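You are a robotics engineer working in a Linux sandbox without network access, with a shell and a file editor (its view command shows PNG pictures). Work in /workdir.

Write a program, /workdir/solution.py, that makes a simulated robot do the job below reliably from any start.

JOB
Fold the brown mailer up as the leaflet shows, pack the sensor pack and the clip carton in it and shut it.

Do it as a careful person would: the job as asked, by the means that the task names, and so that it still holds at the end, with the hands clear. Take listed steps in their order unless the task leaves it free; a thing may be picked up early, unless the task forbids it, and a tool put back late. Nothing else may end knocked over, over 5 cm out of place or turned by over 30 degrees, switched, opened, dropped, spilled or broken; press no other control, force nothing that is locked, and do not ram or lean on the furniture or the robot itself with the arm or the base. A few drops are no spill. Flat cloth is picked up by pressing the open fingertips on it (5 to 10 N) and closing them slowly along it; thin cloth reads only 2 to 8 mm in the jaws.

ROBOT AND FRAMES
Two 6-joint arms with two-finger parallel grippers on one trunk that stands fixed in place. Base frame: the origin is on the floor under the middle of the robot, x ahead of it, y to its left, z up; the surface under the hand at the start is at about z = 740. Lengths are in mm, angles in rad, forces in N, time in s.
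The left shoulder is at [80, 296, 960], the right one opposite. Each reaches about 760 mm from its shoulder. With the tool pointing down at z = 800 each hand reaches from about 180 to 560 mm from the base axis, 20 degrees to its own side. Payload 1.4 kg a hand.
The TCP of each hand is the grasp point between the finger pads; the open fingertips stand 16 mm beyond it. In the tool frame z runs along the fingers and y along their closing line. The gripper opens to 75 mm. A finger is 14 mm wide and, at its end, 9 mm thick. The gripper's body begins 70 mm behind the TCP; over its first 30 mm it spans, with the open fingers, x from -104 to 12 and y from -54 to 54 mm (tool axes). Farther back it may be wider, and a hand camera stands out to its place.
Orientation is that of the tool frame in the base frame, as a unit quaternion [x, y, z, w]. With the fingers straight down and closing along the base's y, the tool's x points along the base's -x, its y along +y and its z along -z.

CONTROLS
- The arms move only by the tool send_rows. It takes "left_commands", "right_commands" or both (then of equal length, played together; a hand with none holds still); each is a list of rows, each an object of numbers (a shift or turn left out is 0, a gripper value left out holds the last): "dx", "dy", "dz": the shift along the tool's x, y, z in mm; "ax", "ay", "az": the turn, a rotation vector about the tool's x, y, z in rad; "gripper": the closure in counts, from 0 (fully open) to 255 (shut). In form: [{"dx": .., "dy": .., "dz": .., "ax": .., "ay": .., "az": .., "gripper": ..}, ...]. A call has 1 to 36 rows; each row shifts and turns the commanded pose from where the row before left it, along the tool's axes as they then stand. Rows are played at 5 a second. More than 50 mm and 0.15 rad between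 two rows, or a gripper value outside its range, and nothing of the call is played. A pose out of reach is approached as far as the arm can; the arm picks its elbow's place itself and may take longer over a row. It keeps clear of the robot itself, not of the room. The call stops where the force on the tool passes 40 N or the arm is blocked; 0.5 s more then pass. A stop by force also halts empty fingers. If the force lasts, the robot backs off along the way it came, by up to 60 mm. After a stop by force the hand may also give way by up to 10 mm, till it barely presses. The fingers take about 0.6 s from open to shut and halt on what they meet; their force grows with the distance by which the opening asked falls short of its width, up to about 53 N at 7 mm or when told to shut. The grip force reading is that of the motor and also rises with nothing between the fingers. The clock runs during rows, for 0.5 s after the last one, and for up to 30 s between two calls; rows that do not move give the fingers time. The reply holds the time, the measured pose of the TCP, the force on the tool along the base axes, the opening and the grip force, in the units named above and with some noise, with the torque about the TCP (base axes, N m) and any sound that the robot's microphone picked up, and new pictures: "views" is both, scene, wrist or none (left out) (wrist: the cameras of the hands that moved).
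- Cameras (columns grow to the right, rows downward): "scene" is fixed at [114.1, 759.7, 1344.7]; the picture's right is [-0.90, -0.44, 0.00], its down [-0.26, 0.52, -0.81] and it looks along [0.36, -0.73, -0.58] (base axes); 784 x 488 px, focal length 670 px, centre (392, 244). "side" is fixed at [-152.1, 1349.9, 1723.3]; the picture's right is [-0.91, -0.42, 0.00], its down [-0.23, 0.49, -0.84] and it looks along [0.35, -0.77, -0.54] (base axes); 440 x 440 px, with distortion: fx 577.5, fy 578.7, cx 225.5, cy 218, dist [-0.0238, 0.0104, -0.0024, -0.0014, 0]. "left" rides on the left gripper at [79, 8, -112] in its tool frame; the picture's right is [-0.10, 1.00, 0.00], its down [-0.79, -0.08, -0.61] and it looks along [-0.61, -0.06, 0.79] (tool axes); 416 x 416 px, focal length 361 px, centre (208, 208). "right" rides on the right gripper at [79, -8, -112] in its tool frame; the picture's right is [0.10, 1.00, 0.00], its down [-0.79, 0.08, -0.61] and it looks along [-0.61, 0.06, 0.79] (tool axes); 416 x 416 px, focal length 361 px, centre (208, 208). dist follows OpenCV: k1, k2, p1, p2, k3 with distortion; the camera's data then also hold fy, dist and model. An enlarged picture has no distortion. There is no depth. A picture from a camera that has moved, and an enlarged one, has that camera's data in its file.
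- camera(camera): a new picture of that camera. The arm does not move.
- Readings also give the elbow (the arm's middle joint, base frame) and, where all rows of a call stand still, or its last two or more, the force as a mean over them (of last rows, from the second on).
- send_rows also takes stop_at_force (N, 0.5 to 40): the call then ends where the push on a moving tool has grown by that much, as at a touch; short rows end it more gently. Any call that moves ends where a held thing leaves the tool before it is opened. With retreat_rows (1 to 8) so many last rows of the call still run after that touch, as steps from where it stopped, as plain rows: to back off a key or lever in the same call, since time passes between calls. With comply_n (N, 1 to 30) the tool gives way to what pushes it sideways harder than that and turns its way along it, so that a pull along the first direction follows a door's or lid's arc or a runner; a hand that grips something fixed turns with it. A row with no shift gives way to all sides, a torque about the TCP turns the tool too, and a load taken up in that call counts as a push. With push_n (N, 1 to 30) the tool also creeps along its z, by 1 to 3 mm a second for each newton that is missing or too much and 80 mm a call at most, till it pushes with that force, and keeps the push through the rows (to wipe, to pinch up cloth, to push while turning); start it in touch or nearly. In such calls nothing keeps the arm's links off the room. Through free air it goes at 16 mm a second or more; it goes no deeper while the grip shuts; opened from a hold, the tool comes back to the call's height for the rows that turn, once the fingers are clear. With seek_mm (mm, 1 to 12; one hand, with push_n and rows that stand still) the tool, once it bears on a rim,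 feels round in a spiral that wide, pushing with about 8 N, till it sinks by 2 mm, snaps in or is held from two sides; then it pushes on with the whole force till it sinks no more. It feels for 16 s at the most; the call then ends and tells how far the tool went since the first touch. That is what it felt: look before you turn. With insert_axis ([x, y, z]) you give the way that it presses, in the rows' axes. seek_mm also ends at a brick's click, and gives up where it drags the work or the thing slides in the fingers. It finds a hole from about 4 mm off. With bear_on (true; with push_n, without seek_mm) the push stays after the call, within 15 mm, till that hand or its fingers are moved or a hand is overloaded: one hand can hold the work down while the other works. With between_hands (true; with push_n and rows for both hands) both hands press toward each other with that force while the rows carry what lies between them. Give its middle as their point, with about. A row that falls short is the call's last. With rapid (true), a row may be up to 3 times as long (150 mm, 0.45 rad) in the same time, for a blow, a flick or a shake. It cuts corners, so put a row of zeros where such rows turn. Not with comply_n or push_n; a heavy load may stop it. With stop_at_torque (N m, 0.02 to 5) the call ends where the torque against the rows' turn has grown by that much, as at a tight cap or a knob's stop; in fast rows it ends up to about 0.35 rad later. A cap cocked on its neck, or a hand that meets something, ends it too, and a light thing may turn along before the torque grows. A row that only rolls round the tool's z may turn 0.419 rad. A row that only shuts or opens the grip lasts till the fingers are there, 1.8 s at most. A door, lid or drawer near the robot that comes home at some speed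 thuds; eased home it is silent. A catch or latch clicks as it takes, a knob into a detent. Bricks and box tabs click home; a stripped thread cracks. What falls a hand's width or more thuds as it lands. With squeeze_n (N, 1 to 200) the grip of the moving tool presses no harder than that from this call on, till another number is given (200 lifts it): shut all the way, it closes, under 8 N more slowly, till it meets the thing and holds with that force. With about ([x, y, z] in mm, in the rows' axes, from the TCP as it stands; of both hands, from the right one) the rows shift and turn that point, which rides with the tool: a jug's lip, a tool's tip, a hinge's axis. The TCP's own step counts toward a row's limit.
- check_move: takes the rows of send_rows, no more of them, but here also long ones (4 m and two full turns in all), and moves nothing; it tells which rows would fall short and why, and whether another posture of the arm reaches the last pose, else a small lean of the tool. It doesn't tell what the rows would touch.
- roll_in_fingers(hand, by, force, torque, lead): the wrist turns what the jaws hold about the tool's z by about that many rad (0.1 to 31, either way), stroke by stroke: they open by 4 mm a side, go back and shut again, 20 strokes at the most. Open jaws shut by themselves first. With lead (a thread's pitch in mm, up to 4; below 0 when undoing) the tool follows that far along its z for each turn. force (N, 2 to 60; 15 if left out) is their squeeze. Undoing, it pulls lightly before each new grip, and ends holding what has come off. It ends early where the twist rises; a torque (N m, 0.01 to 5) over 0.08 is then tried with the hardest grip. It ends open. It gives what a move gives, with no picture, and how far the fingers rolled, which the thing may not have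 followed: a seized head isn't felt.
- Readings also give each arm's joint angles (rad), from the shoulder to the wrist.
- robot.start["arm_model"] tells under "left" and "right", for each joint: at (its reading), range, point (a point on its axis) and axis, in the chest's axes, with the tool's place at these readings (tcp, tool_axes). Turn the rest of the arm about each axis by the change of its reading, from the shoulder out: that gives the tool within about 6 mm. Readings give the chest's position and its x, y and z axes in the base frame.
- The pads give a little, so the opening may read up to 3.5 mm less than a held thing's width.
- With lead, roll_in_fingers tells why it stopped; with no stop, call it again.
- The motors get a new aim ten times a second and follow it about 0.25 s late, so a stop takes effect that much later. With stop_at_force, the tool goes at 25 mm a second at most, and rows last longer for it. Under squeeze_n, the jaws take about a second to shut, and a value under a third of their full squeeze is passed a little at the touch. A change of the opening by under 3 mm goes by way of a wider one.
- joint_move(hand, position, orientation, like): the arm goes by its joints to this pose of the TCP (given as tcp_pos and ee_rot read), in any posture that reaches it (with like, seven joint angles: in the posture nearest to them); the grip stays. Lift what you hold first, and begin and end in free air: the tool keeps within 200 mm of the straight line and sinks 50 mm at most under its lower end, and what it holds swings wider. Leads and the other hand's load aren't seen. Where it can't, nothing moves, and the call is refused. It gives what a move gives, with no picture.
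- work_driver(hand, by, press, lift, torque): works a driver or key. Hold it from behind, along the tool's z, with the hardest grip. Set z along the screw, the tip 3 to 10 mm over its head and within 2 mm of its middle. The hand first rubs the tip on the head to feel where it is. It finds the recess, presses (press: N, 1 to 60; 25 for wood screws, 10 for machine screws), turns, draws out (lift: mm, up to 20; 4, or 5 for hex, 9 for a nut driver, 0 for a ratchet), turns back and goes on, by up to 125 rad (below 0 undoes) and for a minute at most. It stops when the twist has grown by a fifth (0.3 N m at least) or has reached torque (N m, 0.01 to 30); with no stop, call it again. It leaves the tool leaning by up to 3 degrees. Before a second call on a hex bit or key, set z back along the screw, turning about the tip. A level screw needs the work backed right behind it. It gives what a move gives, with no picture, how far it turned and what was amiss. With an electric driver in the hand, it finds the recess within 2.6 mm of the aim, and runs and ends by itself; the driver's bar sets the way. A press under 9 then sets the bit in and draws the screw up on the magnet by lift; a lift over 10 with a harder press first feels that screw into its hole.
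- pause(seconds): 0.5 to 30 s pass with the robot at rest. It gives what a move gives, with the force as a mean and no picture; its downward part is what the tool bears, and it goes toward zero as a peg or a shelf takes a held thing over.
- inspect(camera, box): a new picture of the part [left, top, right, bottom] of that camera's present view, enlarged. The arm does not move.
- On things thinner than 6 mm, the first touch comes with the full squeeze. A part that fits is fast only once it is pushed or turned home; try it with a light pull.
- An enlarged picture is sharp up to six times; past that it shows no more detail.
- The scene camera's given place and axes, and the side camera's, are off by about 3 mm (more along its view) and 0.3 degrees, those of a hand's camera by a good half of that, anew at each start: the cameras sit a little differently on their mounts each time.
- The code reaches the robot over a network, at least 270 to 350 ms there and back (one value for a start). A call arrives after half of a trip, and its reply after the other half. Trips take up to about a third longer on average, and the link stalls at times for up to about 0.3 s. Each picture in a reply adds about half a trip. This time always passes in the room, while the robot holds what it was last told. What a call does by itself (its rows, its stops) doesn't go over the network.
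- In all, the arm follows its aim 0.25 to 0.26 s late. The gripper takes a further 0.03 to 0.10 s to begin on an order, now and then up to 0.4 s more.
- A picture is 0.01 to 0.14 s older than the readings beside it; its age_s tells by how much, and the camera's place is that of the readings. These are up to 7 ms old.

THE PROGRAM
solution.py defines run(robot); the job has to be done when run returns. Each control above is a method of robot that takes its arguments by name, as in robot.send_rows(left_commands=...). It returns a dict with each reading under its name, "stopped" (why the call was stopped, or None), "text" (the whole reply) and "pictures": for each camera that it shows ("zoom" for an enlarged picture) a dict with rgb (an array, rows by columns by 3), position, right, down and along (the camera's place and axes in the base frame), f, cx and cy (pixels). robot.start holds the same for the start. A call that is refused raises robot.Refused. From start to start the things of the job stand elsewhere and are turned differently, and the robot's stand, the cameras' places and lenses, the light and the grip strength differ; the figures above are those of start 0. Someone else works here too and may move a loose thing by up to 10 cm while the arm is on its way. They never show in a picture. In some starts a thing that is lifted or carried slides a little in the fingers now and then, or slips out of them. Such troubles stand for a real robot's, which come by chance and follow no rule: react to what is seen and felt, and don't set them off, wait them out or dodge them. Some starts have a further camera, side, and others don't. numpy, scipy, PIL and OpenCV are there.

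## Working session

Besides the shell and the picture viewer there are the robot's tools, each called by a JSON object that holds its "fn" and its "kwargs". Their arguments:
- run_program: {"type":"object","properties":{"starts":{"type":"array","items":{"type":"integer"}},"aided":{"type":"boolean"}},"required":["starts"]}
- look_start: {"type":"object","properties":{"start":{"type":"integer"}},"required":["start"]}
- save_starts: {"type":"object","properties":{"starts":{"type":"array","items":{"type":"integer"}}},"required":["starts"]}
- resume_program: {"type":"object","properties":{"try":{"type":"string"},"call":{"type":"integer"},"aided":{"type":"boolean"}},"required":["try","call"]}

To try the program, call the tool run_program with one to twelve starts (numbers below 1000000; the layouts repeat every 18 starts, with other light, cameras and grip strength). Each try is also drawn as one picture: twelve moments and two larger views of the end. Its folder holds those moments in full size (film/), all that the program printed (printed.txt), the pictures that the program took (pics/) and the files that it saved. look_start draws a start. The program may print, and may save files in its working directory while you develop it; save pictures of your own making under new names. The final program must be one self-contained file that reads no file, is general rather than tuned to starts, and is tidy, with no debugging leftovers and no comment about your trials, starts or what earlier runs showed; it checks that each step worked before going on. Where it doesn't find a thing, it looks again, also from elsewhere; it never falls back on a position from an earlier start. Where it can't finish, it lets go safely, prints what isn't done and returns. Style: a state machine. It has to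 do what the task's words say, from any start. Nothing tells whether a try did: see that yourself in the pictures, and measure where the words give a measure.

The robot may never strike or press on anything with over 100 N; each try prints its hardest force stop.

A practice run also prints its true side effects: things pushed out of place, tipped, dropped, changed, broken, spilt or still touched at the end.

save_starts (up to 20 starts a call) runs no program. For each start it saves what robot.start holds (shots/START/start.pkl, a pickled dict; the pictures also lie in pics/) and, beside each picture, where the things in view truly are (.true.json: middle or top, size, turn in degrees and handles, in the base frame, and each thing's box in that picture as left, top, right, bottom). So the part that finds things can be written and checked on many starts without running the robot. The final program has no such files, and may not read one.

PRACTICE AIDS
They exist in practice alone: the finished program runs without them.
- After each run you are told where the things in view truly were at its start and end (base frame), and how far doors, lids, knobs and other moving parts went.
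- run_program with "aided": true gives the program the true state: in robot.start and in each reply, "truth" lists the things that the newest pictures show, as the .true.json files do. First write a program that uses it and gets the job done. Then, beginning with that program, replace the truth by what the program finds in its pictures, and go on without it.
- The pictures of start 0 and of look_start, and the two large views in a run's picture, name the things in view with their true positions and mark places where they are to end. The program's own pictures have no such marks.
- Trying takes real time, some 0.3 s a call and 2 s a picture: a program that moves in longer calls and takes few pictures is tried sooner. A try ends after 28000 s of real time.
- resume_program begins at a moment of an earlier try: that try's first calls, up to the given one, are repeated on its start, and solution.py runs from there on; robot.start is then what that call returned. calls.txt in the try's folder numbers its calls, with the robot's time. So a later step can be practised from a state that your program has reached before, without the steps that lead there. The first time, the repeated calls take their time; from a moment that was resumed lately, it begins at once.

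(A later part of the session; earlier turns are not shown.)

```bash
cd /workdir; sed -n 1,520p solution.py
```

```text
"""Folds the mailer as its leaflet shows, packs the sensor pack and the clip carton in it, and shuts it.

The job is a state machine (Job.run): each state does one step, looks at the result and names the next state.
Lengths are in mm and forces in N; the mailer's angles are in degrees, the joints' in rad.
"""
import re
from collections import Counter
from dataclasses import dataclass, replace
from functools import cached_property, lru_cache, partial
from itertools import product

import cv2
import numpy as np
from scipy.spatial.distance import cdist
from scipy.spatial.transform import Rotation


# ---------------------------------------------------------------- geometry

TABLE_Z = 740.0
UP = np.array([0, 0, 1.0])
DOWN = np.diag([-1.0, 1.0, -1.0])


def unit(v):
    return np.asarray(v, float) / np.linalg.norm(v)


def rot(v):
    return cv2.Rodrigues(np.array(v, float))[0]


def rotvec(R):
    return Rotation.from_matrix(R).as_rotvec()


def rot_z(a):
    c, s = np.cos(a), np.sin(a)
    return np.array([[c, -s, 0], [s, c, 0], [0, 0, 1.0]])


def heading(v):
    return np.degrees(np.arctan2(v[1], v[0]))


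def wrap(degrees, period=360):
    return (degrees + period / 2) % period - period / 2


def tool(azimuth, tilt=0.0, roll=0.0):
    """Fingers down, leaning by tilt so that they point toward azimuth; roll is about the vertical before the lean (degrees)."""
    az, t, r = np.radians([azimuth, tilt, roll])
    return rot_z(az) @ rot([0, -t, 0]) @ rot_z(r) @ DOWN


def best(options, score):
    """The option with the highest score, and that score."""
    return max(((option, score(option)) for option in options), key=lambda pair: pair[1])


# ---------------------------------------------------------------- the arms

SIDE = {'left': 1.0, 'right': -1.0}
OTHER = {'left': 'right', 'right': 'left'}
Q_LO = np.array([-2.583, -1.536, 0.035, -1.536, 0.035, -2.059])
Q_HI = np.array([3.019, 2.059, 3.054, 1.536, 3.107, 2.059])
Q_REF = np.array([0, 0, np.pi / 2, np.pi / 2, np.pi / 2, 0])
LINK_MASS = np.array([0, 1.47, 0.98, 0.47, 0.4, 0.7])


def chain(hand, q):
    """A point on each joint's axis and the TCP, the axes, and the tool's orientation."""
    s = SIDE[hand]
    pts = np.array([[60, 0, 919.1], [80, 0, 960], [80, 0, 1224], [325, 0, 1284], [325, 0, 1210], [325, 0, 1174.7], [281, 0, 1043.7]])
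    pts[:, 1] = 300 * s
    axes = np.array([[0, 0, -s], [0, 1, 0], [0, 1, 0], [0, 1, 0], [s, 0, 0], [0, 0, s]], float)
    R = DOWN
    for j in range(6):
        turn = rot(axes[j] * (q[j] - Q_REF[j]))
        pts[j + 1:] = (pts[j + 1:] - pts[j]) @ turn.T + pts[j]
        axes[j + 1:] = axes[j + 1:] @ turn.T
        R = turn @ R
    return pts, axes, R


def fk(hand, q):
    pts, _, R = chain(hand, q)
    return pts[6], R


def ik(hand, p, R, offsets=0.0):
    """Joint angles for a tool pose and how far inside the joints' ranges they lie (below 0: out of reach)."""
    s = SIDE[hand]
    w = p - R @ [44.0, 0, 166.3] - [60, 300 * s, 960]
    yaw = np.arctan2(w[1], w[0])
    T = rot_z(-yaw) @ R
    z = T[:, 2]
    pitch = np.arctan2(-z[0], -z[2])
    lean = np.arcsin(np.clip(z[1], -1, 1))
    rest = (rot([0, pitch, 0]) @ rot([lean, 0, 0])).T @ T @ DOWN.T
    roll = np.arctan2(rest[1, 0], rest[0, 0])
    r = np.hypot(w[0], w[1]) - 20 + 74 * np.sin(pitch)
    h = w[2] + 74 * np.cos(pitch)
    a, b, d = 264.0, np.hypot(245, 60), np.hypot(r, h)
    bend = np.arccos(np.clip((d * d - a * a - b * b) / (2 * a * b), -1, 1))
    q2 = np.arctan2(r, h) - np.arctan2(b * np.sin(bend), a + b * np.cos(bend))
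    q3 = bend + np.arctan2(60, 245)
    q = np.array([-s * yaw, q2, q3, pitch + np.pi - q2 - q3, np.pi / 2 + s * lean, s * roll]) - offsets
    return q, min((q - Q_LO).min(), (Q_HI - q).min(), (a + b - d) / 100)


def foot_pose(hand, error):
    """The turn and shift by which an arm's foot stands off its nominal place."""
    foot, turn = np.array([60, 300 * SIDE[hand], 919.0]), rot(error[9:])
    return turn, foot + error[6:9] - turn @ foot


def true_fk(hand, q, error):
    """As fk, for an arm with this error: six joint offsets, and the shift and turn of its foot."""
    (p, R), (turn, shift) = fk(hand, q + error[:6]), foot_pose(hand, error)
    return shift + turn @ p, turn @ R


def true_ik(hand, p, R, error):
    turn, shift = foot_pose(hand, error)
    return ik(hand, turn.T @ (p - shift), turn.T @ R, error[:6])


def weight_torque(hand, q):
    pts, axes, R = chain(hand, q)
    centres = np.vstack([pts[0], (pts[1:4] + pts[2:5]) / 2, pts[5], pts[6] + R @ [-40, 0, -90]])
    masses = np.cumsum(LINK_MASS[::-1])[::-1, None]
    levers = np.cumsum((LINK_MASS[:, None] * centres)[::-1], 0)[::-1] - masses * pts[:6]
    return (axes * np.cross(levers / 1000, -9.81 * UP)).sum(1)


@lru_cache
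def tool_balls(opening):
    """The gripper and its camera as balls in the tool's frame: centres and radii."""
    half = opening / 2
    rail = max(32, half + 3)
    parts = [((0, y, 8), (-4, y + 10 * np.sign(y), -55), 7.5) for y in (-half - 3, half + 3)]
    parts += [((-8, y, 0), (-90, y + 8 * np.sign(y), -58), 8) for y in (-half - 4, half + 4)]
    parts += [((x, -rail, -78), (x, rail, -78), 15) for x in (-6, -48, -88)]
    parts += [((-44, 0, -100), (-44, 0, -175), 31), ((-85, 0, -95), (-85, 0, -100), 15)]
    parts += [((0, 0, -120), (82, 0, -118), 12), ((82, 0, -116), (84, 0, -118), 19)]
    return np.vstack([np.linspace(a, b, 7) for a, b, _ in parts]), np.repeat([r for _, _, r in parts], 7)


def arm_balls(hand, p, R, opening=0.0):
    """The gripper and the arm behind it as balls: centres and radii. The last 28 are the arm's, of them the last 7 the upper arm's."""
    pts, axes, _ = chain(hand, ik(hand, p, R)[0])
    out = axes[4] * SIDE[hand]
    links = np.linspace([pts[4] + 35 * out, pts[3], pts[2], pts[1]], [pts[4] + 62 * out, pts[4], pts[3], pts[2]], 7, axis=1)
    C, r = tool_balls(round(opening))
    return np.vstack([p + C @ R.T, *links]), np.r_[r, np.repeat([45, 50, 45, 45], 7)]


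def ball_gap(a, b):
    return (cdist(a[0], b[0]) - a[1][:, None] - b[1]).min()


# ---------------------------------------------------------------- moving the hands

STIFFNESS = np.array([80, 80, 80, 10, 10, 10.0])
FRICTION_LAG = np.radians([0.15, 0.45, 0.4, 0.25, 0.14, 0.16])
DRIFT_GAIN = np.array([0.5, 0.25, 0.25, 0.35, 0.5, 0.5])
FLEX = 0.1
MOST_JOLTS = 6
TIP = (0.0, 0.0, 16.0)
ROW_KEYS = ('dx', 'dy', 'dz', 'ax', 'ay', 'az')


class Snag(Exception):
    """A step did not go as planned."""


class Slip(Snag):
    """What lay between the fingers has left them."""


@dataclass
class Way:
    """The tool's point `at` lies at `p` and pushes with `push`; with `opening`, the fingers follow along."""
    p: np.ndarray
    R: np.ndarray
    push: np.ndarray = (0.0, 0.0, 0.0)
    at: np.ndarray = TIP
    opening: float = None

    def tcp(self):
        return self.p - self.R @ self.at

    def shifted(self, by, push=(0.0, 0.0, 0.0)):
        return replace(self, p=self.p + by, push=push)

    def backed(self, by):
        return self.shifted(-by * self.R[:, 2])

    def toward(self, other, u):
        start = self.tcp() + self.R @ other.at
        R = self.R @ rot(u * rotvec(self.R.T @ other.R))
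        opening = None if None in (self.opening, other.opening) else (1 - u) * self.opening + u * other.opening
        return Way(start + u * (other.p - start), R, (1 - u) * np.array(self.push) + u * np.array(other.push), other.at, opening)


def joint_line(hand, start, end):
    a, b = (ik(hand, w.tcp(), w.R)[0] for w in (start, end))
    n = int(np.abs((b - a) / [0.08, 0.08, 0.08, 0.12, 0.12, 0.13]).max()) + 1
    return [Way(*fk(hand, a + (b - a) * (k + 1) / n), at=(0, 0, 0)) for k in range(n - 1)] + [end]


def compliance(hand, way):
    """How far the tool's point gives way, in mm for each N."""
    pts, axes, _ = chain(hand, ik(hand, way.tcp(), way.R)[0])
    levers = np.cross(axes, way.p - pts[:6])
    return levers.T / STIFFNESS @ levers / 1000


class Hands:
    """Moves the tools in true coordinates, allowing for the joints' offsets, softness and friction."""

    def __init__(self, robot):
        self.robot, self.reply, self.clicks, self.jolts = robot, robot.start, 0, 0
        self.offset = {h: np.zeros(12) for h in SIDE}
        self.command, self.opening, self.goal, self.lag = {}, {}, {}, {}
        for hand in SIDE:
            self.resync(hand)

    def reading(self, hand):
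        return np.array(self.reply[hand + '_tcp_pos'], float), Rotation.from_quat(self.reply[hand + '_ee_rot']).as_matrix()

    def joints(self, hand):
        """The joint angles with their flex under weight and load, but without their offsets."""
        q = ik(hand, *self.reading(hand))[0]
        return q + FLEX * (weight_torque(hand, q) / STIFFNESS + q - ik(hand, *self.command[hand])[0])

    def pose(self, hand):
        return true_fk(hand, self.joints(hand), self.offset[hand])

    def point(self, hand, at=TIP):
        p, R = self.pose(hand)
        return p + R @ at

    def gap(self, hand):
        return self.reply[hand + '_finger_gap']

    def margin(self, hand, way):
        """How far inside its joints' ranges the arm is in this pose."""
        return true_ik(hand, way.tcp(), way.R, self.offset[hand])[1]

    def resync(self, hand):
        self.command[hand], self.opening[hand] = self.reading(hand), self.gap(hand)
        self.goal[hand] = Way(self.point(hand), self.pose(hand)[1])
        self.lag[hand] = np.zeros(6)

    def recalibrate(self, hand, offset):
        self.offset[hand] = offset
        self.goal[hand] = Way(self.point(hand), self.pose(hand)[1])

    def move(self, step, settle=0, **ways):
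        """Straight lines through the given ways, `step` mm a row; two hands go in time with each other."""
        ways = {h: w if isinstance(w, list) else [w] for h, w in ways.items()}
        paths, last = {h: [] for h in ways}, {h: replace(self.goal[h], opening=self.opening[h]) for h in ways}
        for i in range(max(map(len, ways.values()))):
            ahead = {h: w[min(i, len(w) - 1)] for h, w in ways.items()}
            need = [[np.linalg.norm(w.p - last[h].toward(w, 0).p) / step,
                     np.linalg.norm(rotvec(last[h].R.T @ w.R)) / min(0.12, step / 80),
                     np.linalg.norm(np.subtract(w.push, last[h].push)) / 2.5,
                     0 if None in (w.opening, last[h].opening) else abs(w.opening - last[h].opening) / step] for h, w in ahead.items()]
            n = max(1, int(np.ceil(np.max(need) - 0.01)))
            for hand, way in ahead.items():
                paths[hand] += [last[hand].toward(way, (k + 1) / n) for k in range(n)]
            last = ahead
        self._play(paths, step <= 15, settle)

    def swing(self, hand, *ways):
        """A quick move through free air, straight in the joints from each pose to the next."""
        legs = zip((self.goal[hand],) + ways, ways)
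        self._play({hand: [w for a, b in legs for w in joint_line(hand, a, b) + [b]]}, False, 1)
        aim, reached = ik(hand, *self.command[hand])[0], ik(hand, *self.reading(hand))[0]
        self.command[hand] = fk(hand, aim + DRIFT_GAIN * np.clip(reached - aim, -0.03, 0.03))

    def grip(self, squeeze=200, **openings):
        if self._send({h: [self._closure(h, w)] for h, w in openings.items()}, squeeze_n=squeeze):
            self.grip(squeeze, **openings)

    def wait(self, seconds):
        if self._call(self.robot.pause, (), seconds=seconds):
            self.wait(seconds)

    def picture(self, *hands):
        self._send({h: [{'dx': 0.0}] * 2 for h in hands}, views='wrist')
        return self.reply['pictures']

    def _closure(self, hand, opening):
        self.opening[hand] = opening
        return {'gripper': float(np.clip(255 * (1 - opening / 75), 0, 255))}

    def _aim(self, hand, way, slow):
        """The pose to command so that the tool comes to lie, and push, as the way says."""
        before, q = (true_ik(hand, w.tcp(), w.R, self.offset[hand])[0] for w in (self.goal[hand], way))
        self.lag[hand] = np.clip(self.lag[hand] + 2 * (q - before), -FRICTION_LAG, FRICTION_LAG)
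        self.goal[hand] = replace(way, opening=None)
        pts, axes, _ = chain(hand, q)
        torque = np.cross(axes, pts[6] + way.R @ way.at - pts[:6]) @ way.push / 1000
        give = ((1 + FLEX) * torque - FLEX * weight_torque(hand, q)) / STIFFNESS
        return fk(hand, np.clip(q + slow * self.lag[hand] + give, Q_LO + 0.02, Q_HI - 0.02))

    def _play(self, paths, slow, settle):
        """Turns the hands' paths into rows and plays them; after a jolt, goes on from where it stopped."""
        rows, reached = {h: [] for h in paths}, []
        for k, ways in enumerate(zip(*paths.values())):
            steps = {}
            for hand, way in zip(paths, ways):
                (p0, R0), (p1, R1) = self.command[hand], self._aim(hand, way, slow)
                steps[hand] = R0.T @ (p1 - p0), rotvec(R0.T @ R1)
                self.command[hand] = p1, R1
            n = max(int(max(np.linalg.norm(d) / 49, np.linalg.norm(a) / 0.149)) + 1 for d, a in steps.values())
            reached += [k] * n
            for (hand, (d, a)), way in zip(steps.items(), ways):
                rows[hand] += [dict(zip(ROW_KEYS, np.r_[rot(a * i / n).T @ d / n, a / n].tolist())) for i in range(n)]
                if way.opening is not None and abs(way.opening - self.opening[hand]) > 3.2:
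                    rows[hand][-1].update(self._closure(hand, way.opening))
        row = self._send({h: r + [{'dx': 0.0}] * settle for h, r in rows.items()})
        if row:
            self._play({h: path[reached[:row][-1]:] for h, path in paths.items()}, slow, settle)

    def _send(self, rows, **options):
        """Plays these rows; tells the number of the one that a jolt has cut short, or None."""
        for i in range(0, max(map(len, rows.values())), 36):
            row = self._call(self.robot.send_rows, rows, **{h + '_commands': r[i:i + 36] for h, r in rows.items()}, **options)
            if row:
                return i + row

    def _call(self, control, moving, **arguments):
        """Calls the robot. If a jolt in a hand that only holds stops the call, sets that hand down again and tells the row."""
        try:
            self.reply = control(**arguments)
            self.clicks += self.reply['text'].count('click')
            short = np.array(re.findall(r'short by ([\d.]+) mm and ([\d.]+) rad', self.reply['text']), float).reshape(-1, 2).sum(0)
            trouble = self.reply['stopped'] or ((short > (4, 0.09)).any() and 'a pose was out of reach')
        except self.robot.Refused as refusal:
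            trouble = str(refusal)
        if trouble:
            stopped = {h: self.goal[h] for h in SIDE if h in moving or '(%s hand)' % h in trouble}
            holds = {h: way for h, way in stopped.items() if h not in moving and 'the force' in trouble and np.any(way.push)}
            for hand in stopped:
                self.resync(hand)
            if not holds or self.jolts >= MOST_JOLTS:
                raise (Slip if 'left the tool' in trouble else Snag)('the arm was stopped: %s' % trouble)
            self.jolts += 1
            self.move(5, settle=1, **holds)
            return max([1] + [int(row) for row in re.findall(r'in row (\d+)', trouble)])


# ---------------------------------------------------------------- the mailer and the items
# The mailer's frame lies in the middle of its base: x toward its right wall, y toward its back wall and lid.

SIGN = {'R': 1.0, 'L': -1.0}
HAND_AT = {'R': 'right', 'L': 'left'}
ITEM_SIZE = {'sensor pack': (105.0, 50.0, 17.0), 'clip carton': (75.0, 46.0, 17.0)}
# The height of an item's face, and its look: the colour of its ground, and rectangles (x, y, length, width, colour) on that.
ITEM_FACE = {
    'sensor pack': (13.0, (50, 43, 42), [(x, *cell) for x in (-33, 0, 33) for cell in (
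        (11, 26, 15, (68, 85, 148)), (-2.5, 26, 11, (170, 146, 138)), (-13, 26, 10, (130, 112, 107)))]),
    'clip carton': (17.0, (105, 115, 120), [
        (0, 0, 75, 46, (215, 209, 200)), (0, 14.5, 75, 17, (55, 95, 180)), (0, 14.5, 63, 7, (150, 168, 205)),
        (-20, -6, 24, 6, (165, 160, 155)), (15.5, -7.5, 29, 15, (160, 157, 155))]),
}


def die_cut():
    """For each panel of the blank: its parent, a point and the axis of its crease, and its outline."""
    notch = [(10 * np.cos(a), -111.3 + 10 * np.sin(a)) for a in np.linspace(np.pi, 0, 6)]
    corner = [(51.5 + 22 * np.cos(a), 246.3 + 22 * np.sin(a)) for a in np.linspace(0, np.pi / 2, 5)]
    ear = [(83.3, 55.5), (129.5, 55.5), (133, 59.5), (133, 93.5), (108.5, 107.5), (83.3, 109.5)]
    panels = {
        'base': (None, (0, 0), (1, 0), [(85.7, -53.5), (85.7, 53.5), (-85.7, 53.5), (-85.7, -53.5)]),
        'front': ('base', (0, -53.5), (-1, 0), [(83.3, -111.3), (83.3, -53.5), (-83.3, -53.5), (-83.3, -111.3)] + notch),
        'back': ('base', (0, 53.5), (1, 0), [(83.3, 53.5), (83.3, 111.4), (-83.3, 111.4), (-83.3, 53.5)]),
        'lid': ('back', (0, 111.4), (1, 0), [(77.6, 111.4), (77.6, 216.2), (-77.6, 216.2), (-77.6, 111.4)]),
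        'tuck': ('lid', (0, 216.2), (1, 0), [(73.5, 216.2)] + corner + [(-x, y) for x, y in corner[::-1]] + [(-73.5, 216.2)]),
    }
    for side, s in (('R', 1), ('L', -1)):
        flaps = {
            'front_ear': ('front', 83.3, [(x, -y) for x, y in ear[::-1]]),
            'back_ear': ('back', 83.3, ear),
            'outer': ('base', 85.7, [(85.7, -54.3), (143.8, -54.3), (143.8, 54.3), (85.7, 54.3)]),
            'top': ('outer' + side, 143.8, [(143.8, -51.3), (148.8, -51.1), (148.8, 51.1), (143.8, 51.3)]),
            'inner': ('top' + side, 148.8, [(148.8, -51.1), (205, -48.5), (205, 48.5), (148.8, 51.1)]),
            'wing': ('lid', 77.6, [(77.6, 113), (88, 115), (103, 125), (116, 140.5), (127.3, 158), (127.3, 194), (77.6, 211)]),
        }
        for name, (parent, x, outline) in flaps.items():
            panels[name + side] = (parent, (s * x, 0), (0, -s), [(s * u, v) for u, v in outline][::s])
    return {name: (parent, np.array([*hinge, 1.0]), np.array([*axis, 0.0]), np.array(outline, float))
            for name, (parent, hinge, axis, outline) in panels.items()}


def inside(poly, pts):
    a, b = poly, np.roll(poly, -1, 0)
    x, y = pts[..., 0, None], pts[..., 1, None]
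    crossings = ((a[:, 1] > y) != (b[:, 1] > y)) & (x < (b[:, 0] - a[:, 0]) * (y - a[:, 1]) / (b[:, 1] - a[:, 1] + 1e-12) + a[:, 0])
    return crossings.sum(-1) % 2 == 1


def rim(poly, gap):
    """Points along an outline, and its outward normals there."""
    pts, normals = [], []
    for a, b in zip(poly, np.roll(poly, -1, 0)):
        n, t = max(1, round(np.linalg.norm(b - a) / gap)), unit(b - a)
        pts += [(*(a + (b - a) * (i + 0.5) / n), 1.0) for i in range(n)]
        normals += [(t[1], -t[0], 0.0)] * n
    return np.array(pts), np.array(normals)


def surface(poly, gap=10.0):
    """Points all over a panel."""
    grid = np.array(list(product(*[np.arange(a + gap / 2, b, gap) for a, b in zip(poly.min(0), poly.max(0))], [1.0]))).reshape(-1, 3)
    return np.vstack([rim(poly, 0.7 * gap)[0], grid[inside(poly, grid)]])


def panel_map():
    """A picture of the flat blank, a pixel to the mm, that holds each panel's number."""
    picture = np.full((600, 600), -1, np.int32)
    for number, (*_, outline) in enumerate(PANELS.values()):
        cv2.fillPoly(picture, [np.round(outline[:, ::-1] + 300).astype(np.int32)], number)
    return picture


def panel_at(x, y):
    return PANEL_MAP[np.clip(x + 300.5, 0, 599).astype(int), np.clip(y + 300.5, 0, 599).astype(int)]


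def branch(name):
    """A panel and all that hang on it."""
    return [name] + [panel for child, (parent, *_) in PANELS.items() if parent == name for panel in branch(child)]


def on_crease(name, pts):
    _, hinge, axis, outline = PANELS[name]
    along, across = (pts - hinge) @ axis, (pts - hinge) @ np.cross(UP, axis)
    span = (outline - hinge[:2]) @ axis[:2]
    return (np.abs(across) < 0.1) & (span.min() < along) & (along < span.max())


@lru_cache
def panel_edges(name, flat):
    """Points and directions of the edges that a panel shows: all but its own crease and those of the flat panels on it."""
    pts, normals = RIMS[name]
    shown = ~np.any([on_crease(panel, pts) for panel in flat + (name,) * (name != 'base')] + [np.zeros(len(pts), bool)], 0)
    return pts[shown], np.cross(UP, normals[shown])


PANELS = die_cut()
FLAPS = [name for name in PANELS if 'ear' in name or 'wing' in name or name == 'tuck']
PANEL_MAP = panel_map()
SURFACES = {name: surface(panel[3]) for name, panel in PANELS.items()}
RIMS = {name: rim(panel[3], 3.5) for name, panel in PANELS.items()}


class Placed:
    """Something that lies flat at a place, turned by yaw."""

    def __init__(self, centre, yaw, z=TABLE_Z):
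        self.centre, self.yaw = np.array([centre[0], centre[1], z], float), wrap(yaw)

    def axes(self):
        return rot_z(np.radians(self.yaw))

    def way(self, x, y, z=0.0):
        return self.axes() @ [x, y, z]

    def at(self, x, y, z=0.0):
        return self.centre + self.way(x, y, z)

    def local(self, p):
        return (p - self.centre) @ self.axes()

    def near(self, other, mm, degrees, period=360):
        return np.linalg.norm(self.centre - other.centre) < mm and abs(wrap(self.yaw - other.yaw, period)) < degrees


class Mailer(Placed):
    """Where the mailer lies and how far each panel is folded."""

    def __init__(self, centre, yaw, angle=None):
        super().__init__(centre, yaw)
        self.angle = dict(angle or dict.fromkeys(PANELS, 0.0))

    def folded(self, **angles):
        return Mailer(self.centre, self.yaw, {**self.angle, **angles})

    def bend(self, name):
        """A panel's angle; for an inner wall, together with that of the narrow top strip on which it hangs."""
        return self.angle[name] + (self.angle[PANELS[name][0]] if name.startswith('inner') else 0)

    def bent(self, name, angle):
        if not name.startswith('inner'):
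            return self.folded(**{name: angle})
        top = min(0.8 * angle, 88)
        return self.folded(**{PANELS[name][0]: top, name: angle - top})

    def moved(self, centre, yaw):
        return Mailer(centre, yaw, self.angle)

    def frames(self, names=PANELS):
        """For these panels, the turn and shift that take the flat outline to its place in the room."""
        @lru_cache
        def frame(name):
            parent, hinge, axis, _ = PANELS[name]
            if not parent:
                return self.axes(), self.centre
            (R, t), turn = frame(parent), rot(axis * np.radians(self.angle[name]))
            return R @ turn, t + R @ (hinge - turn @ hinge)

        return {name: frame(name) for name in names}

    def on(self, name, x, y, z=1.0):
        R, t = self.frames([name])[name]
```

{"fn": "run_program", "kwargs": {"starts": [108,109,110,111,112,113,114,115,116,117,118,119]}}

```text
start 108: the program ran to its end; ended at 2073 s after 756 calls; force stops 0; side effects: none; picture: runs/070_start108/film.png
truly, at the start (base frame, mm): brown mailer middle [487.0, 204.0, 741.0], turned -165.0 degrees; sensor pack middle [367.0, 329.0, 748.0], turned 179.0 degrees; brown mailer inside top [489.0, 200.0, 742.0], turned -165.0 degrees; clip carton middle [418.0, -138.0, 748.0], turned -17.0 degrees; brown mailer right front ear middle [363.0, 253.0, 741.0], turned to -0.0 degrees (shut 90.0, open 0.0); brown mailer right wall top middle [346.0, 165.0, 741.0], turned to 0.0 degrees (shut 90.0, open 0.0); brown mailer right outer wall middle [377.0, 173.0, 741.0], turned to -0.0 degrees (shut 90.0, open 0.0); brown mailer right inner wall middle [317.0, 156.0, 741.0], turned to 0.0 degrees (shut 90.0, open 0.0); brown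 mailer front wall middle [466.0, 283.0, 741.0], turned to 0.0 degrees (shut 90.0, open 0.0); brown mailer right back ear middle [406.0, 97.0, 741.0], turned to 0.0 degrees (shut 90.0, open 0.0); brown mailer back wall middle [509.0, 124.0, 741.0], turned to -0.0 degrees (shut 90.0, open 0.0); brown mailer left front ear middle [569.0, 310.0, 741.0], turned to -0.0 degrees (shut 90.0, open 0.0); brown mailer right lid wing middle [436.0, 18.0, 741.0], turned to 0.0 degrees (shut 90.0, open 0.0); brown mailer left outer wall middle [598.0, 234.0, 741.0], turned to -0.0 degrees (shut 90.0, open 0.0); brown mailer lid middle [531.0, 46.0, 741.0], turned to -0.0 degrees (shut 90.0, open 0.0); brown mailer left wall top middle [628.0, 243.0, 741.0], turned to 0.0 degrees (shut 90.0, open 0.0)
truly, at the end (base frame, mm): brown mailer middle [390.0, -7.0, 741.0], turned -91.0 degrees; brown mailer right wall top middle [388.0, -91.0, 799.0], turned to 89.2 degrees (shut 90.0, open 0.0); brown mailer right outer wall middle [388.0, -93.0, 770.0], turned to 89.5 degrees (shut 90.0, open 0.0); brown mailer left wall top middle [392.0, 77.0, 799.0], turned to 88.1 degrees (shut 90.0, open 0.0); brown mailer right inner wall middle [388.0, -88.0, 771.0], turned to 90.1 degrees (shut 90.0, open 0.0); brown mailer left outer wall middle [392.0, 79.0, 770.0], turned to 89.5 degrees (shut 90.0, open 0.0); brown mailer left inner wall middle [392.0, 74.0, 771.0], turned to 91.2 degrees (shut 90.0, open 0.0); brown mailer left lid wing middle [393.0, 71.0, 775.0], turned to 89.0 degrees (shut 90.0, open 0.0); brown mailer lid middle [392.0, -7.0, 797.0], turned to 92.9 degrees (shut 90.0, open 0.0); brown mailer front wall middle [337.0, -6.0, 770.0], turned to 91.3 degrees (shut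 90.0, open 0.0); brown mailer tuck flap middle [339.0, -6.0, 769.0], turned to 86.5 degrees (shut 90.0, open 0.0); brown mailer back wall middle [444.0, -9.0, 770.0], turned to 89.2 degrees (shut 90.0, open 0.0)
truly, parts that move: brown mailer right front ear turns from 90 (shut) to 0 (open) degrees: -0 at the start, -8 to 162 on the way, 89.5 at the end; brown mailer right wall top turns from 90 (shut) to 0 (open) degrees: 0 at the start, 0 to 102.4 on the way, 89.2 at the end; brown mailer right outer wall turns from 90 (shut) to 0 (open) degrees: -0 at the start, -2.8 to 90.7 on the way, 89.5 at the end; brown mailer right inner wall turns from 90 (shut) to 0 (open) degrees: 0 at the start, 0 to 108.1 on the way, 90.1 at the end; brown mailer front wall turns from 90 (shut) to 0 (open) degrees: 0 at the start, -35.2 to 144.9 on the way, 91.3 at the end; brown mailer right back ear turns from 90 (shut) to 0 (open) degrees: 0 at the start, -37 to 158.5 on the way, 89.4 at the end; brown mailer back wall turns from 90 (shut) to 0 (open) degrees: -0 at the start, -0 to 152.2 on the way, 89.2 at the end; brown mailer left front ear turns from 90 (shut) to 0 (open) degrees: -0 at the start, -8 to 166.7 on the way, 89.4 at the end

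start 109: the program ran to its end; ended at 2236 s after 802 calls; force stops 0; side effects: none; picture: runs/070_start109/film.png
truly, at the start (base frame, mm): brown mailer middle [537.0, -10.0, 741.0], turned 106.0 degrees; sensor pack middle [510.0, 335.0, 748.0], turned 54.0 degrees; brown mailer inside top [533.0, -12.0, 742.0], turned 106.0 degrees; clip carton middle [343.0, -330.0, 748.0], turned 5.0 degrees; brown mailer right lid wing middle [351.0, 39.0, 741.0], turned to 0.0 degrees (shut 90.0, open 0.0); brown mailer right back ear middle [429.0, 70.0, 741.0], turned to 0.0 degrees (shut 90.0, open 0.0); brown mailer right inner wall middle [488.0, 160.0, 741.0], turned to 0.0 degrees (shut 90.0, open 0.0); brown mailer right wall top middle [496.0, 130.0, 741.0], turned to 0.0 degrees (shut 90.0, open 0.0); brown mailer tuck flap middle [304.0, -78.0, 741.0], turned to -0.0 degrees (shut 90.0, open 0.0); brown mailer right outer wall middle [505.0, 100.0, 741.0], turned to -0.0 degrees (shut 90.0, open 0.0); brown mailer lid middle [380.0, -56.0, 741.0], turned to -0.0 degrees (shut 90.0, open 0.0); brown mailer back wall middle [458.0, -33.0, 741.0], turned to -0.0 degrees (shut 90.0, open 0.0); brown mailer left lid wing middle [406.0, -152.0, 741.0], turned to 0.0 degrees (shut 90.0, open 0.0); brown mailer right front ear middle [585.0, 115.0, 741.0], turned to -0.0 degrees (shut 90.0, open 0.0); brown mailer left back ear middle [489.0, -136.0, 741.0], turned to 0.0 degrees (shut 90.0, open 0.0); brown mailer front wall middle [616.0, 12.0, 741.0], turned to 0.0 degrees (shut 90.0, open 0.0)
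truly, at the end (base frame, mm): brown mailer right wall top middle [389.0, -87.0, 799.0], turned to 89.1 degrees (shut 90.0, open 0.0); brown mailer left wall top middle [392.0, 80.0, 799.0], turned to 88.2 degrees (shut 90.0, open 0.0); brown mailer right outer wall middle [389.0, -89.0, 770.0], turned to 89.5 degrees (shut 90.0, open 0.0); brown mailer right inner wall middle [389.0, -84.0, 771.0], turned to 90.2 degrees (shut 90.0, open 0.0); brown mailer left outer wall middle [392.0, 83.0, 770.0], turned to 89.5 degrees (shut 90.0, open 0.0); brown mailer left inner wall middle [392.0, 77.0, 771.0], turned to 91.0 degrees (shut 90.0, open 0.0); brown mailer left lid wing middle [393.0, 74.0, 775.0], turned to 89.0 degrees (shut 90.0, open 0.0); brown mailer lid middle [391.0, -3.0, 797.0], turned to 91.9 degrees (shut 90.0, open 0.0); brown mailer front wall middle [337.0, -2.0, 770.0], turned to 90.3 degrees (shut 90.0, open 0.0); brown mailer tuck flap middle [339.0, -2.0, 769.0], turned to 87.6 degrees (shut 90.0, open 0.0); brown mailer back wall middle [444.0, -5.0, 770.0], turned to 90.2 degrees (shut 90.0, open 0.0)
truly, parts that move: brown mailer right lid wing turns from 90 (shut) to 0 (open) degrees: 0 at the start, -3.9 to 121.1 on the way, 89 at the end; brown mailer right back ear turns from 90 (shut) to 0 (open) degrees: 0 at the start, -42.7 to 161.4 on the way, 89.4 at the end; brown mailer right inner wall turns from 90 (shut) to 0 (open) degrees: 0 at the start, 0 to 107.8 on the way, 90.2 at the end; brown mailer right wall top turns from 90 (shut) to 0 (open) degrees: 0 at the start, -0.1 to 102.6 on the way, 89.1 at the end; brown mailer tuck flap turns from 90 (shut) to 0 (open) degrees: -0 at the start, -5.7 to 117.7 on the way, 87.6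 at the end; brown mailer right outer wall turns from 90 (shut) to 0 (open) degrees: -0 at the start, -3.3 to 90.7 on the way, 89.5 at the end; brown mailer lid turns from 90 (shut) to 0 (open) degrees: -0 at the start, -80 to 98 on the way, 91.9 at the end; brown mailer back wall turns from 90 (shut) to 0 (open) degrees: -0 at the start, -0 to 153.6 on the way, 90.2 at the end

start 110: the program ran to its end; ended at 2080 s after 729 calls; force stops 0; side effects: none; picture: runs/070_start110/film.png
truly, at the start (base frame, mm): brown mailer middle [440.0, 150.0, 741.0], turned -114.0 degrees; sensor pack middle [463.0, 444.0, 748.0], turned 76.0 degrees; brown mailer inside top [444.0, 148.0, 742.0], turned -114.0 degrees; clip carton middle [571.0, -158.0, 748.0], turned -128.0 degrees; brown mailer left front ear middle [409.0, 280.0, 741.0], turned to -0.0 degrees (shut 90.0, open 0.0); brown mailer left inner wall middle [511.0, 312.0, 741.0], turned to 0.0 degrees (shut 90.0, open 0.0); brown mailer left wall top middle [498.0, 284.0, 741.0], turned to 0.0 degrees (shut 90.0, open 0.0)
truly, at the end (base frame, mm): brown mailer middle [391.0, -6.0, 741.0], turned -93.0 degrees; brown mailer right wall top middle [387.0, -90.0, 799.0], turned to 89.7 degrees (shut 90.0, open 0.0); brown mailer left wall top middle [395.0, 78.0, 799.0], turned to 87.7 degrees (shut 90.0, open 0.0); brown mailer right outer wall middle [387.0, -92.0, 770.0], turned to 89.5 degrees (shut 90.0, open 0.0); brown mailer right inner wall middle [387.0, -87.0, 771.0], turned to 89.6 degrees (shut 90.0, open 0.0); brown mailer right lid wing middle [388.0, -84.0, 775.0], turned to 89.0 degrees (shut 90.0, open 0.0); brown mailer left outer wall middle [395.0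, 80.0, 770.0], turned to 89.5 degrees (shut 90.0, open 0.0); brown mailer left inner wall middle [395.0, 75.0, 771.0], turned to 91.5 degrees (shut 90.0, open 0.0); brown mailer lid middle [392.0, -6.0, 797.0], turned to 92.4 degrees (shut 90.0, open 0.0); brown mailer front wall middle [338.0, -3.0, 770.0], turned to 90.8 degrees (shut 90.0, open 0.0); brown mailer tuck flap middle [340.0, -3.0, 769.0], turned to 87.1 degrees (shut 90.0, open 0.0); brown mailer back wall middle [445.0, -9.0, 770.0], turned to 89.8 degrees (shut 90.0, open 0.0)
truly, parts that move: brown mailer left front ear turns from 90 (shut) to 0 (open) degrees: -0 at the start, -9.1 to 164 on the way, 89.4 at the end; brown mailer left inner wall turns from 90 (shut) to 0 (open) degrees: 0 at the start, 0 to 106.8 on the way, 91.5 at the end; brown mailer left wall top turns from 90 (shut) to 0 (open) degrees: 0 at the start, 0 to 101.6 on the way, 87.7 at the end; brown mailer front wall turns from 90 (shut) to 0 (open) degrees: 0 at the start, -34.7 to 145.5 on the way, 90.8 at the end; brown mailer left outer wall turns from 90 (shut) to 0 (open) degrees: -0 at the start, -2.6 to 90.1 on the way, 89.5 at the end; brown mailer right front ear turns from 90 (shut) to 0 (open) degrees: -0 at the start, -9.1 to 162.6 on the way, 89.5 at the end; brown mailer left back ear turns from 90 (shut) to 0 (open) degrees: 0 at the start, -40.3 to 155.8 on the way, 89.4 at the end; brown mailer right outer wall turns from 90 (shut) to 0 (open) degrees: -0 at the start, -3.2 to 90.7 on the way, 89.5 at the end

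start 111: the program ran to its end; ended at 2063 s after 735 calls; force stops 0; side effects: none; picture: runs/070_start111/film.png
truly, at the start (base frame, mm): brown mailer middle [380.0, -37.0, 741.0], turned -27.0 degrees; sensor pack middle [286.0, 257.0, 748.0], turned -133.0 degrees; brown mailer inside top [381.0, -33.0, 742.0], turned -27.0 degrees; clip carton middle [476.0, -292.0, 748.0], turned -150.0 degrees; brown mailer left lid wing middle [367.0, 155.0, 741.0], turned to 0.0 degrees (shut 90.0, open 0.0); brown mailer left back ear middle [321.0, 84.0, 741.0], turned to 0.0 degrees (shut 90.0, open 0.0); brown mailer lid middle [454.0, 109.0, 741.0], turned to -0.0 degrees (shut 90.0, open 0.0); brown mailer back wall middle [417.0, 37.0, 741.0], turned to -0.0 degrees (shut 90.0, open 0.0); brown mailer tuck flap middle [490.0, 179.0, 741.0], turned to -0.0 degrees (shut 90.0, open 0.0); brown mailer left outer wall middle [277.0, 16.0, 741.0], turned to -0.0 degrees (shut 90.0, open 0.0); brown mailer left wall top middle [249.0, 30.0, 741.0], turned to 0.0 degrees (shut 90.0, open 0.0); brown mailer left inner wall middle [222.0, 44.0, 741.0], turned to 0.0 degrees (shut 90.0, open 0.0); brown mailer right lid wing middle [543.0, 65.0, 741.0], turned to 0.0 degrees (shut 90.0, open 0.0); brown mailer right back ear middle [512.0, -14.0, 741.0], turned to 0.0 degrees (shut 90.0, open 0.0); brown mailer left front ear middle [248.0, -60.0, 741.0], turned to -0.0 degrees (shut 90.0, open 0.0); brown mailer front wall middle [342.0, -110.0, 741.0], turned to 0.0 degrees (shut 90.0, open 0.0)
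truly, at the end (base frame, mm): brown mailer right wall top middle [385.0, -85.0, 799.0], turned to 88.2 degrees (shut 90.0, open 0.0); brown mailer left wall top middle [392.0, 83.0, 799.0], turned to 88.5 degrees (shut 90.0, open 0.0); brown mailer right outer wall middle [385.0, -87.0, 770.0], turned to 89.5 degrees (shut 90.0, open 0.0); brown mailer right inner wall middle [385.0, -82.0, 771.0], turned to 91.0 degrees (shut 90.0, open 0.0); brown mailer left outer wall middle [392.0, 85.0, 770.0], turned to 89.5 degrees (shut 90.0, open 0.0); brown mailer left inner wall middle [391.0, 80.0, 771.0], turned to 90.7 degrees (shut 90.0, open 0.0); brown mailer lid middle [388.0, -1.0, 797.0], turned to 90.9 degrees (shut 90.0, open 0.0); brown mailer front wall middle [334.0, 1.0, 770.0], turned to 87.6 degrees (shut 90.0, open 0.0); brown mailer tuck flap middle [336.0, 1.0, 769.0], turned to 88.6 degrees (shut 90.0, open 0.0); brown mailer back wall middle [441.0, -3.0, 770.0], turned to 91.3 degrees (shut 90.0, open 0.0)
truly, parts that move: brown mailer left lid wing turns from 90 (shut) to 0 (open) degrees: 0 at the start, -1.7 to 121 on the way, 89 at the end; brown mailer left back ear turns from 90 (shut) to 0 (open) degrees: 0 at the start, -40.3 to 159.5 on the way, 89.5 at the end; brown mailer lid turns from 90 (shut) to 0 (open) degrees: -0 at the start, -80.4 to 91 on the way, 90.9 at the end; brown mailer back wall turns from 90 (shut) to 0 (open) degrees: -0 at the start, -0.1 to 152.9 on the way, 91.3 at the end; brown mailer tuck flap turns from 90 (shut) to 0 (open) degrees: -0 at the start, -5.9 to 116.5 on the way, 88.6 at the end; brown mailer left outer wall turns from 90 (shut) to 0 (open) degrees: -0 at the start, -3.4 to 90.5 on the way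, 89.5 at the end; brown mailer left wall top turns from 90 (shut) to 0 (open) degrees: 0 at the start, -0.1 to 102.5 on the way, 88.5 at the end; brown mailer left inner wall turns from 90 (shut) to 0 (open) degrees: 0 at the start, -0.1 to 108.3 on the way, 90.7 at the end

start 112: the program ran to its end; ended at 2223 s after 789 calls; force stops 0; side effects: none; picture: runs/070_start112/film.png
truly, at the start (base frame, mm): brown mailer middle [412.0, 8.0, 741.0], turned -53.0 degrees; sensor pack middle [380.0, 341.0, 748.0], turned -115.0 degrees; brown mailer inside top [415.0, 10.0, 742.0], turned -53.0 degrees; clip carton middle [348.0, -199.0, 748.0], turned 160.0 degrees; brown mailer left inner wall middle [304.0, 149.0, 741.0], turned to 0.0 degrees (shut 90.0, open 0.0); brown mailer left wall top middle [323.0, 124.0, 741.0], turned to 0.0 degrees (shut 90.0, open 0.0); brown mailer left back ear middle [411.0, 142.0, 741.0], turned to 0.0 degrees (shut 90.0, open 0.0); brown mailer left outer wall middle [342.0, 99.0, 741.0], turned to -0.0 degrees (shut 90.0, open 0.0); brown mailer left lid wing middle [483.0, 187.0, 741.0], turned to 0.0 degrees (shut 90.0, open 0.0); brown mailer left front ear middle [283.0, 44.0, 741.0], turned to -0.0 degrees (shut 90.0, open 0.0); brown mailer front wall middle [346.0, -42.0, 741.0], turned to 0.0 degrees (shut 90.0, open 0.0); brown mailer back wall middle [477.0, 58.0, 741.0], turned to -0.0 degrees (shut 90.0, open 0.0); brown mailer lid middle [542.0, 107.0, 741.0], turned to -0.0 degrees (shut 90.0, open 0.0); brown mailer right front ear middle [412.0, -126.0, 741.0], turned to -0.0 degrees (shut 90.0, open 0.0); brown mailer tuck flap middle [604.0, 155.0, 741.0], turned to -0.0 degrees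 (shut 90.0, open 0.0); brown mailer right outer wall middle [481.0, -84.0, 741.0], turned to -0.0 degrees (shut 90.0, open 0.0)
truly, at the end (base frame, mm): brown mailer middle [394.0, -8.0, 741.0], turned -90.0 degrees; brown mailer right wall top middle [394.0, -91.0, 799.0], turned to 87.8 degrees (shut 90.0, open 0.0); brown mailer right outer wall middle [394.0, -94.0, 770.0], turned to 89.5 degrees (shut 90.0, open 0.0); brown mailer left wall top middle [395.0, 76.0, 799.0], turned to 89.6 degrees (shut 90.0, open 0.0); brown mailer right inner wall middle [394.0, -89.0, 771.0], turned to 91.4 degrees (shut 90.0, open 0.0); brown mailer left outer wall middle [395.0, 78.0, 770.0], turned to 89.5 degrees (shut 90.0, open 0.0); brown mailer left lid wing middle [394.0, 70.0, 775.0], turned to 89.0 degrees (shut 90.0, open 0.0); brown mailer left inner wall middle [395.0, 73.0, 771.0], turned to 89.7 degrees (shut 90.0, open 0.0); brown mailer lid middle [394.0, -8.0, 797.0], turned to 90.7 degrees (shut 90.0, open 0.0); brown mailer front wall middle [340.0, -7.0, 770.0], turned to 89.1 degrees (shut 90.0, open 0.0); brown mailer tuck flap middle [342.0, -7.0, 769.0], turned to 88.8 degrees (shut 90.0, open 0.0); brown mailer back wall middle [447.0, -8.0, 770.0], turned to 91.3 degrees (shut 90.0, open 0.0)
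truly, parts that move: brown mailer left inner wall turns from 90 (shut) to 0 (open) degrees: 0 at the start, 0 to 108.2 on the way, 89.7 at the end; brown mailer left wall top turns from 90 (shut) to 0 (open) degrees: 0 at the start, -0.1 to 100.2 on the way, 89.6 at the end; brown mailer left back ear turns from 90 (shut) to 0 (open) degrees: 0 at the start, -19 to 161.4 on the way, 89.4 at the end; brown mailer left outer wall turns from 90 (shut) to 0 (open) degrees: -0 at the start, -3.1 to 90 on the way, 89.5 at the end; brown mailer left lid wing turns from 90 (shut) to 0 (open) degrees: 0 at the start, -1.9 to 119.3 on the way, 89 at the end; brown mailer left front ear turns from 90 (shut) to 0 (open) degrees: -0 at the start, -12.4 to 168.1 on the way, 89.5 at the end; brown mailer front wall turns from 90 (shut) to 0 (open) degrees: 0 at the start, -36.9 to 147.1 on the way, 89.1 at the end; brown mailer back wall turns from 90 (shut) to 0 (open) degrees: -0 at the start, -0 to 152.2 on the way, 91.3 at the end
pack sensor pack: the fingers came down on the sensor pack

start 113: the program ran to its end; ended at 2385 s after 834 calls; force stops 0; side effects: none; picture: runs/070_start113/film.png
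truly, at the start (base frame, mm): brown mailer middle [372.0, -50.0, 741.0], turned -70.0 degrees; sensor pack middle [329.0, 347.0, 748.0], turned -22.0 degrees; brown mailer inside top [375.0, -49.0, 742.0], turned -70.0 degrees; clip carton middle [328.0, -361.0, 748.0], turned -117.0 degrees; brown mailer left inner wall middle [310.0, 116.0, 741.0], turned to 0.0 degrees (shut 90.0, open 0.0); brown mailer left wall top middle [321.0, 87.0, 741.0], turned to 0.0 degrees (shut 90.0, open 0.0); brown mailer right front ear middle [333.0, -178.0, 741.0], turned to -0.0 degrees (shut 90.0, open 0.0); brown mailer right outer wall middle [411.0, -158.0, 741.0], turned to -0.0 degrees (shut 90.0, open 0.0); brown mailer left outer wall middle [332.0, 58.0, 741.0], turned to -0.0 degrees (shut 90.0, open 0.0); brown mailer right wall top middle [422.0, -187.0, 741.0], turned to 0.0 degrees (shut 90.0, open 0.0); brown mailer right inner wall middle [433.0, -216.0, 741.0], turned to 0.0 degrees (shut 90.0, open 0.0); brown mailer left back ear middle [410.0, 78.0, 741.0], turned to 0.0 degrees (shut 90.0, open 0.0); brown mailer left front ear middle [259.0, 22.0, 741.0], turned to -0.0 degrees (shut 90.0, open 0.0); brown mailer front wall middle [294.0, -79.0, 741.0], turned to 0.0 degrees (shut 90.0, open 0.0); brown mailer right back ear middle [484.0, -122.0, 741.0], turned to 0.0 degrees (shut 90.0, open 0.0); brown mailer left lid wing middle [492.0, 100.0, 741.0], turned to 0.0 degrees (shut 90.0, open 0.0)
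truly, at the end (base frame, mm): brown mailer right wall top middle [388.0, -92.0, 799.0], turned to 88.4 degrees (shut 90.0, open 0.0); brown mailer right outer wall middle [388.0, -95.0, 770.0], turned to 89.5 degrees (shut 90.0, open 0.0); brown mailer right inner wall middle [388.0, -90.0, 771.0], turned to 90.9 degrees (shut 90.0, open 0.0); brown mailer left wall top middle [390.0, 75.0, 799.0], turned to 88.3 degrees (shut 90.0, open 0.0); brown mailer left outer wall middle [390.0, 77.0, 770.0], turned to 89.5 degrees (shut 90.0, open 0.0); brown mailer left inner wall middle [390.0, 72.0, 771.0], turned to 91.0 degrees (shut 90.0, open 0.0); brown mailer lid middle [391.0, -9.0, 797.0], turned to 92.7 degrees (shut 90.0, open 0.0); brown mailer front wall middle [336.0, -8.0, 770.0], turned to 91.0 degrees (shut 90.0, open 0.0); brown mailer tuck flap middle [338.0, -8.0, 769.0], turned to 86.8 degrees (shut 90.0, open 0.0); brown mailer back wall middle [443.0, -9.0, 770.0], turned to 89.5 degrees (shut 90.0, open 0.0)
truly, parts that move: brown mailer left inner wall turns from 90 (shut) to 0 (open) degrees: 0 at the start, 0 to 100 on the way, 91 at the end; brown mailer left wall top turns from 90 (shut) to 0 (open) degrees: 0 at the start, 0 to 102.1 on the way, 88.3 at the end; brown mailer right front ear turns from 90 (shut) to 0 (open) degrees: -0 at the start, -10.1 to 160.1 on the way, 89.5 at the end; brown mailer right outer wall turns from 90 (shut) to 0 (open) degrees: -0 at the start, -2.3 to 90.6 on the way, 89.5 at the end; brown mailer left outer wall turns from 90 (shut) to 0 (open) degrees: -0 at the start, -2.6 to 90.5 on the way, 89.5 at the end; brown mailer right wall top turns from 90 (shut) to 0 (open) degrees: 0 at the start, 0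 to 102.7 on the way, 88.4 at the end; brown mailer right inner wall turns from 90 (shut) to 0 (open) degrees: 0 at the start, 0 to 107.3 on the way, 90.9 at the end; brown mailer left back ear turns from 90 (shut) to 0 (open) degrees: 0 at the start, -35.1 to 160.6 on the way, 89.4 at the end
pack clip carton: the fingers missed the clip carton

start 114: the program ran to its end; ended at 2014 s after 729 calls; force stops 0; side effects: none; picture: runs/070_start114/film.png
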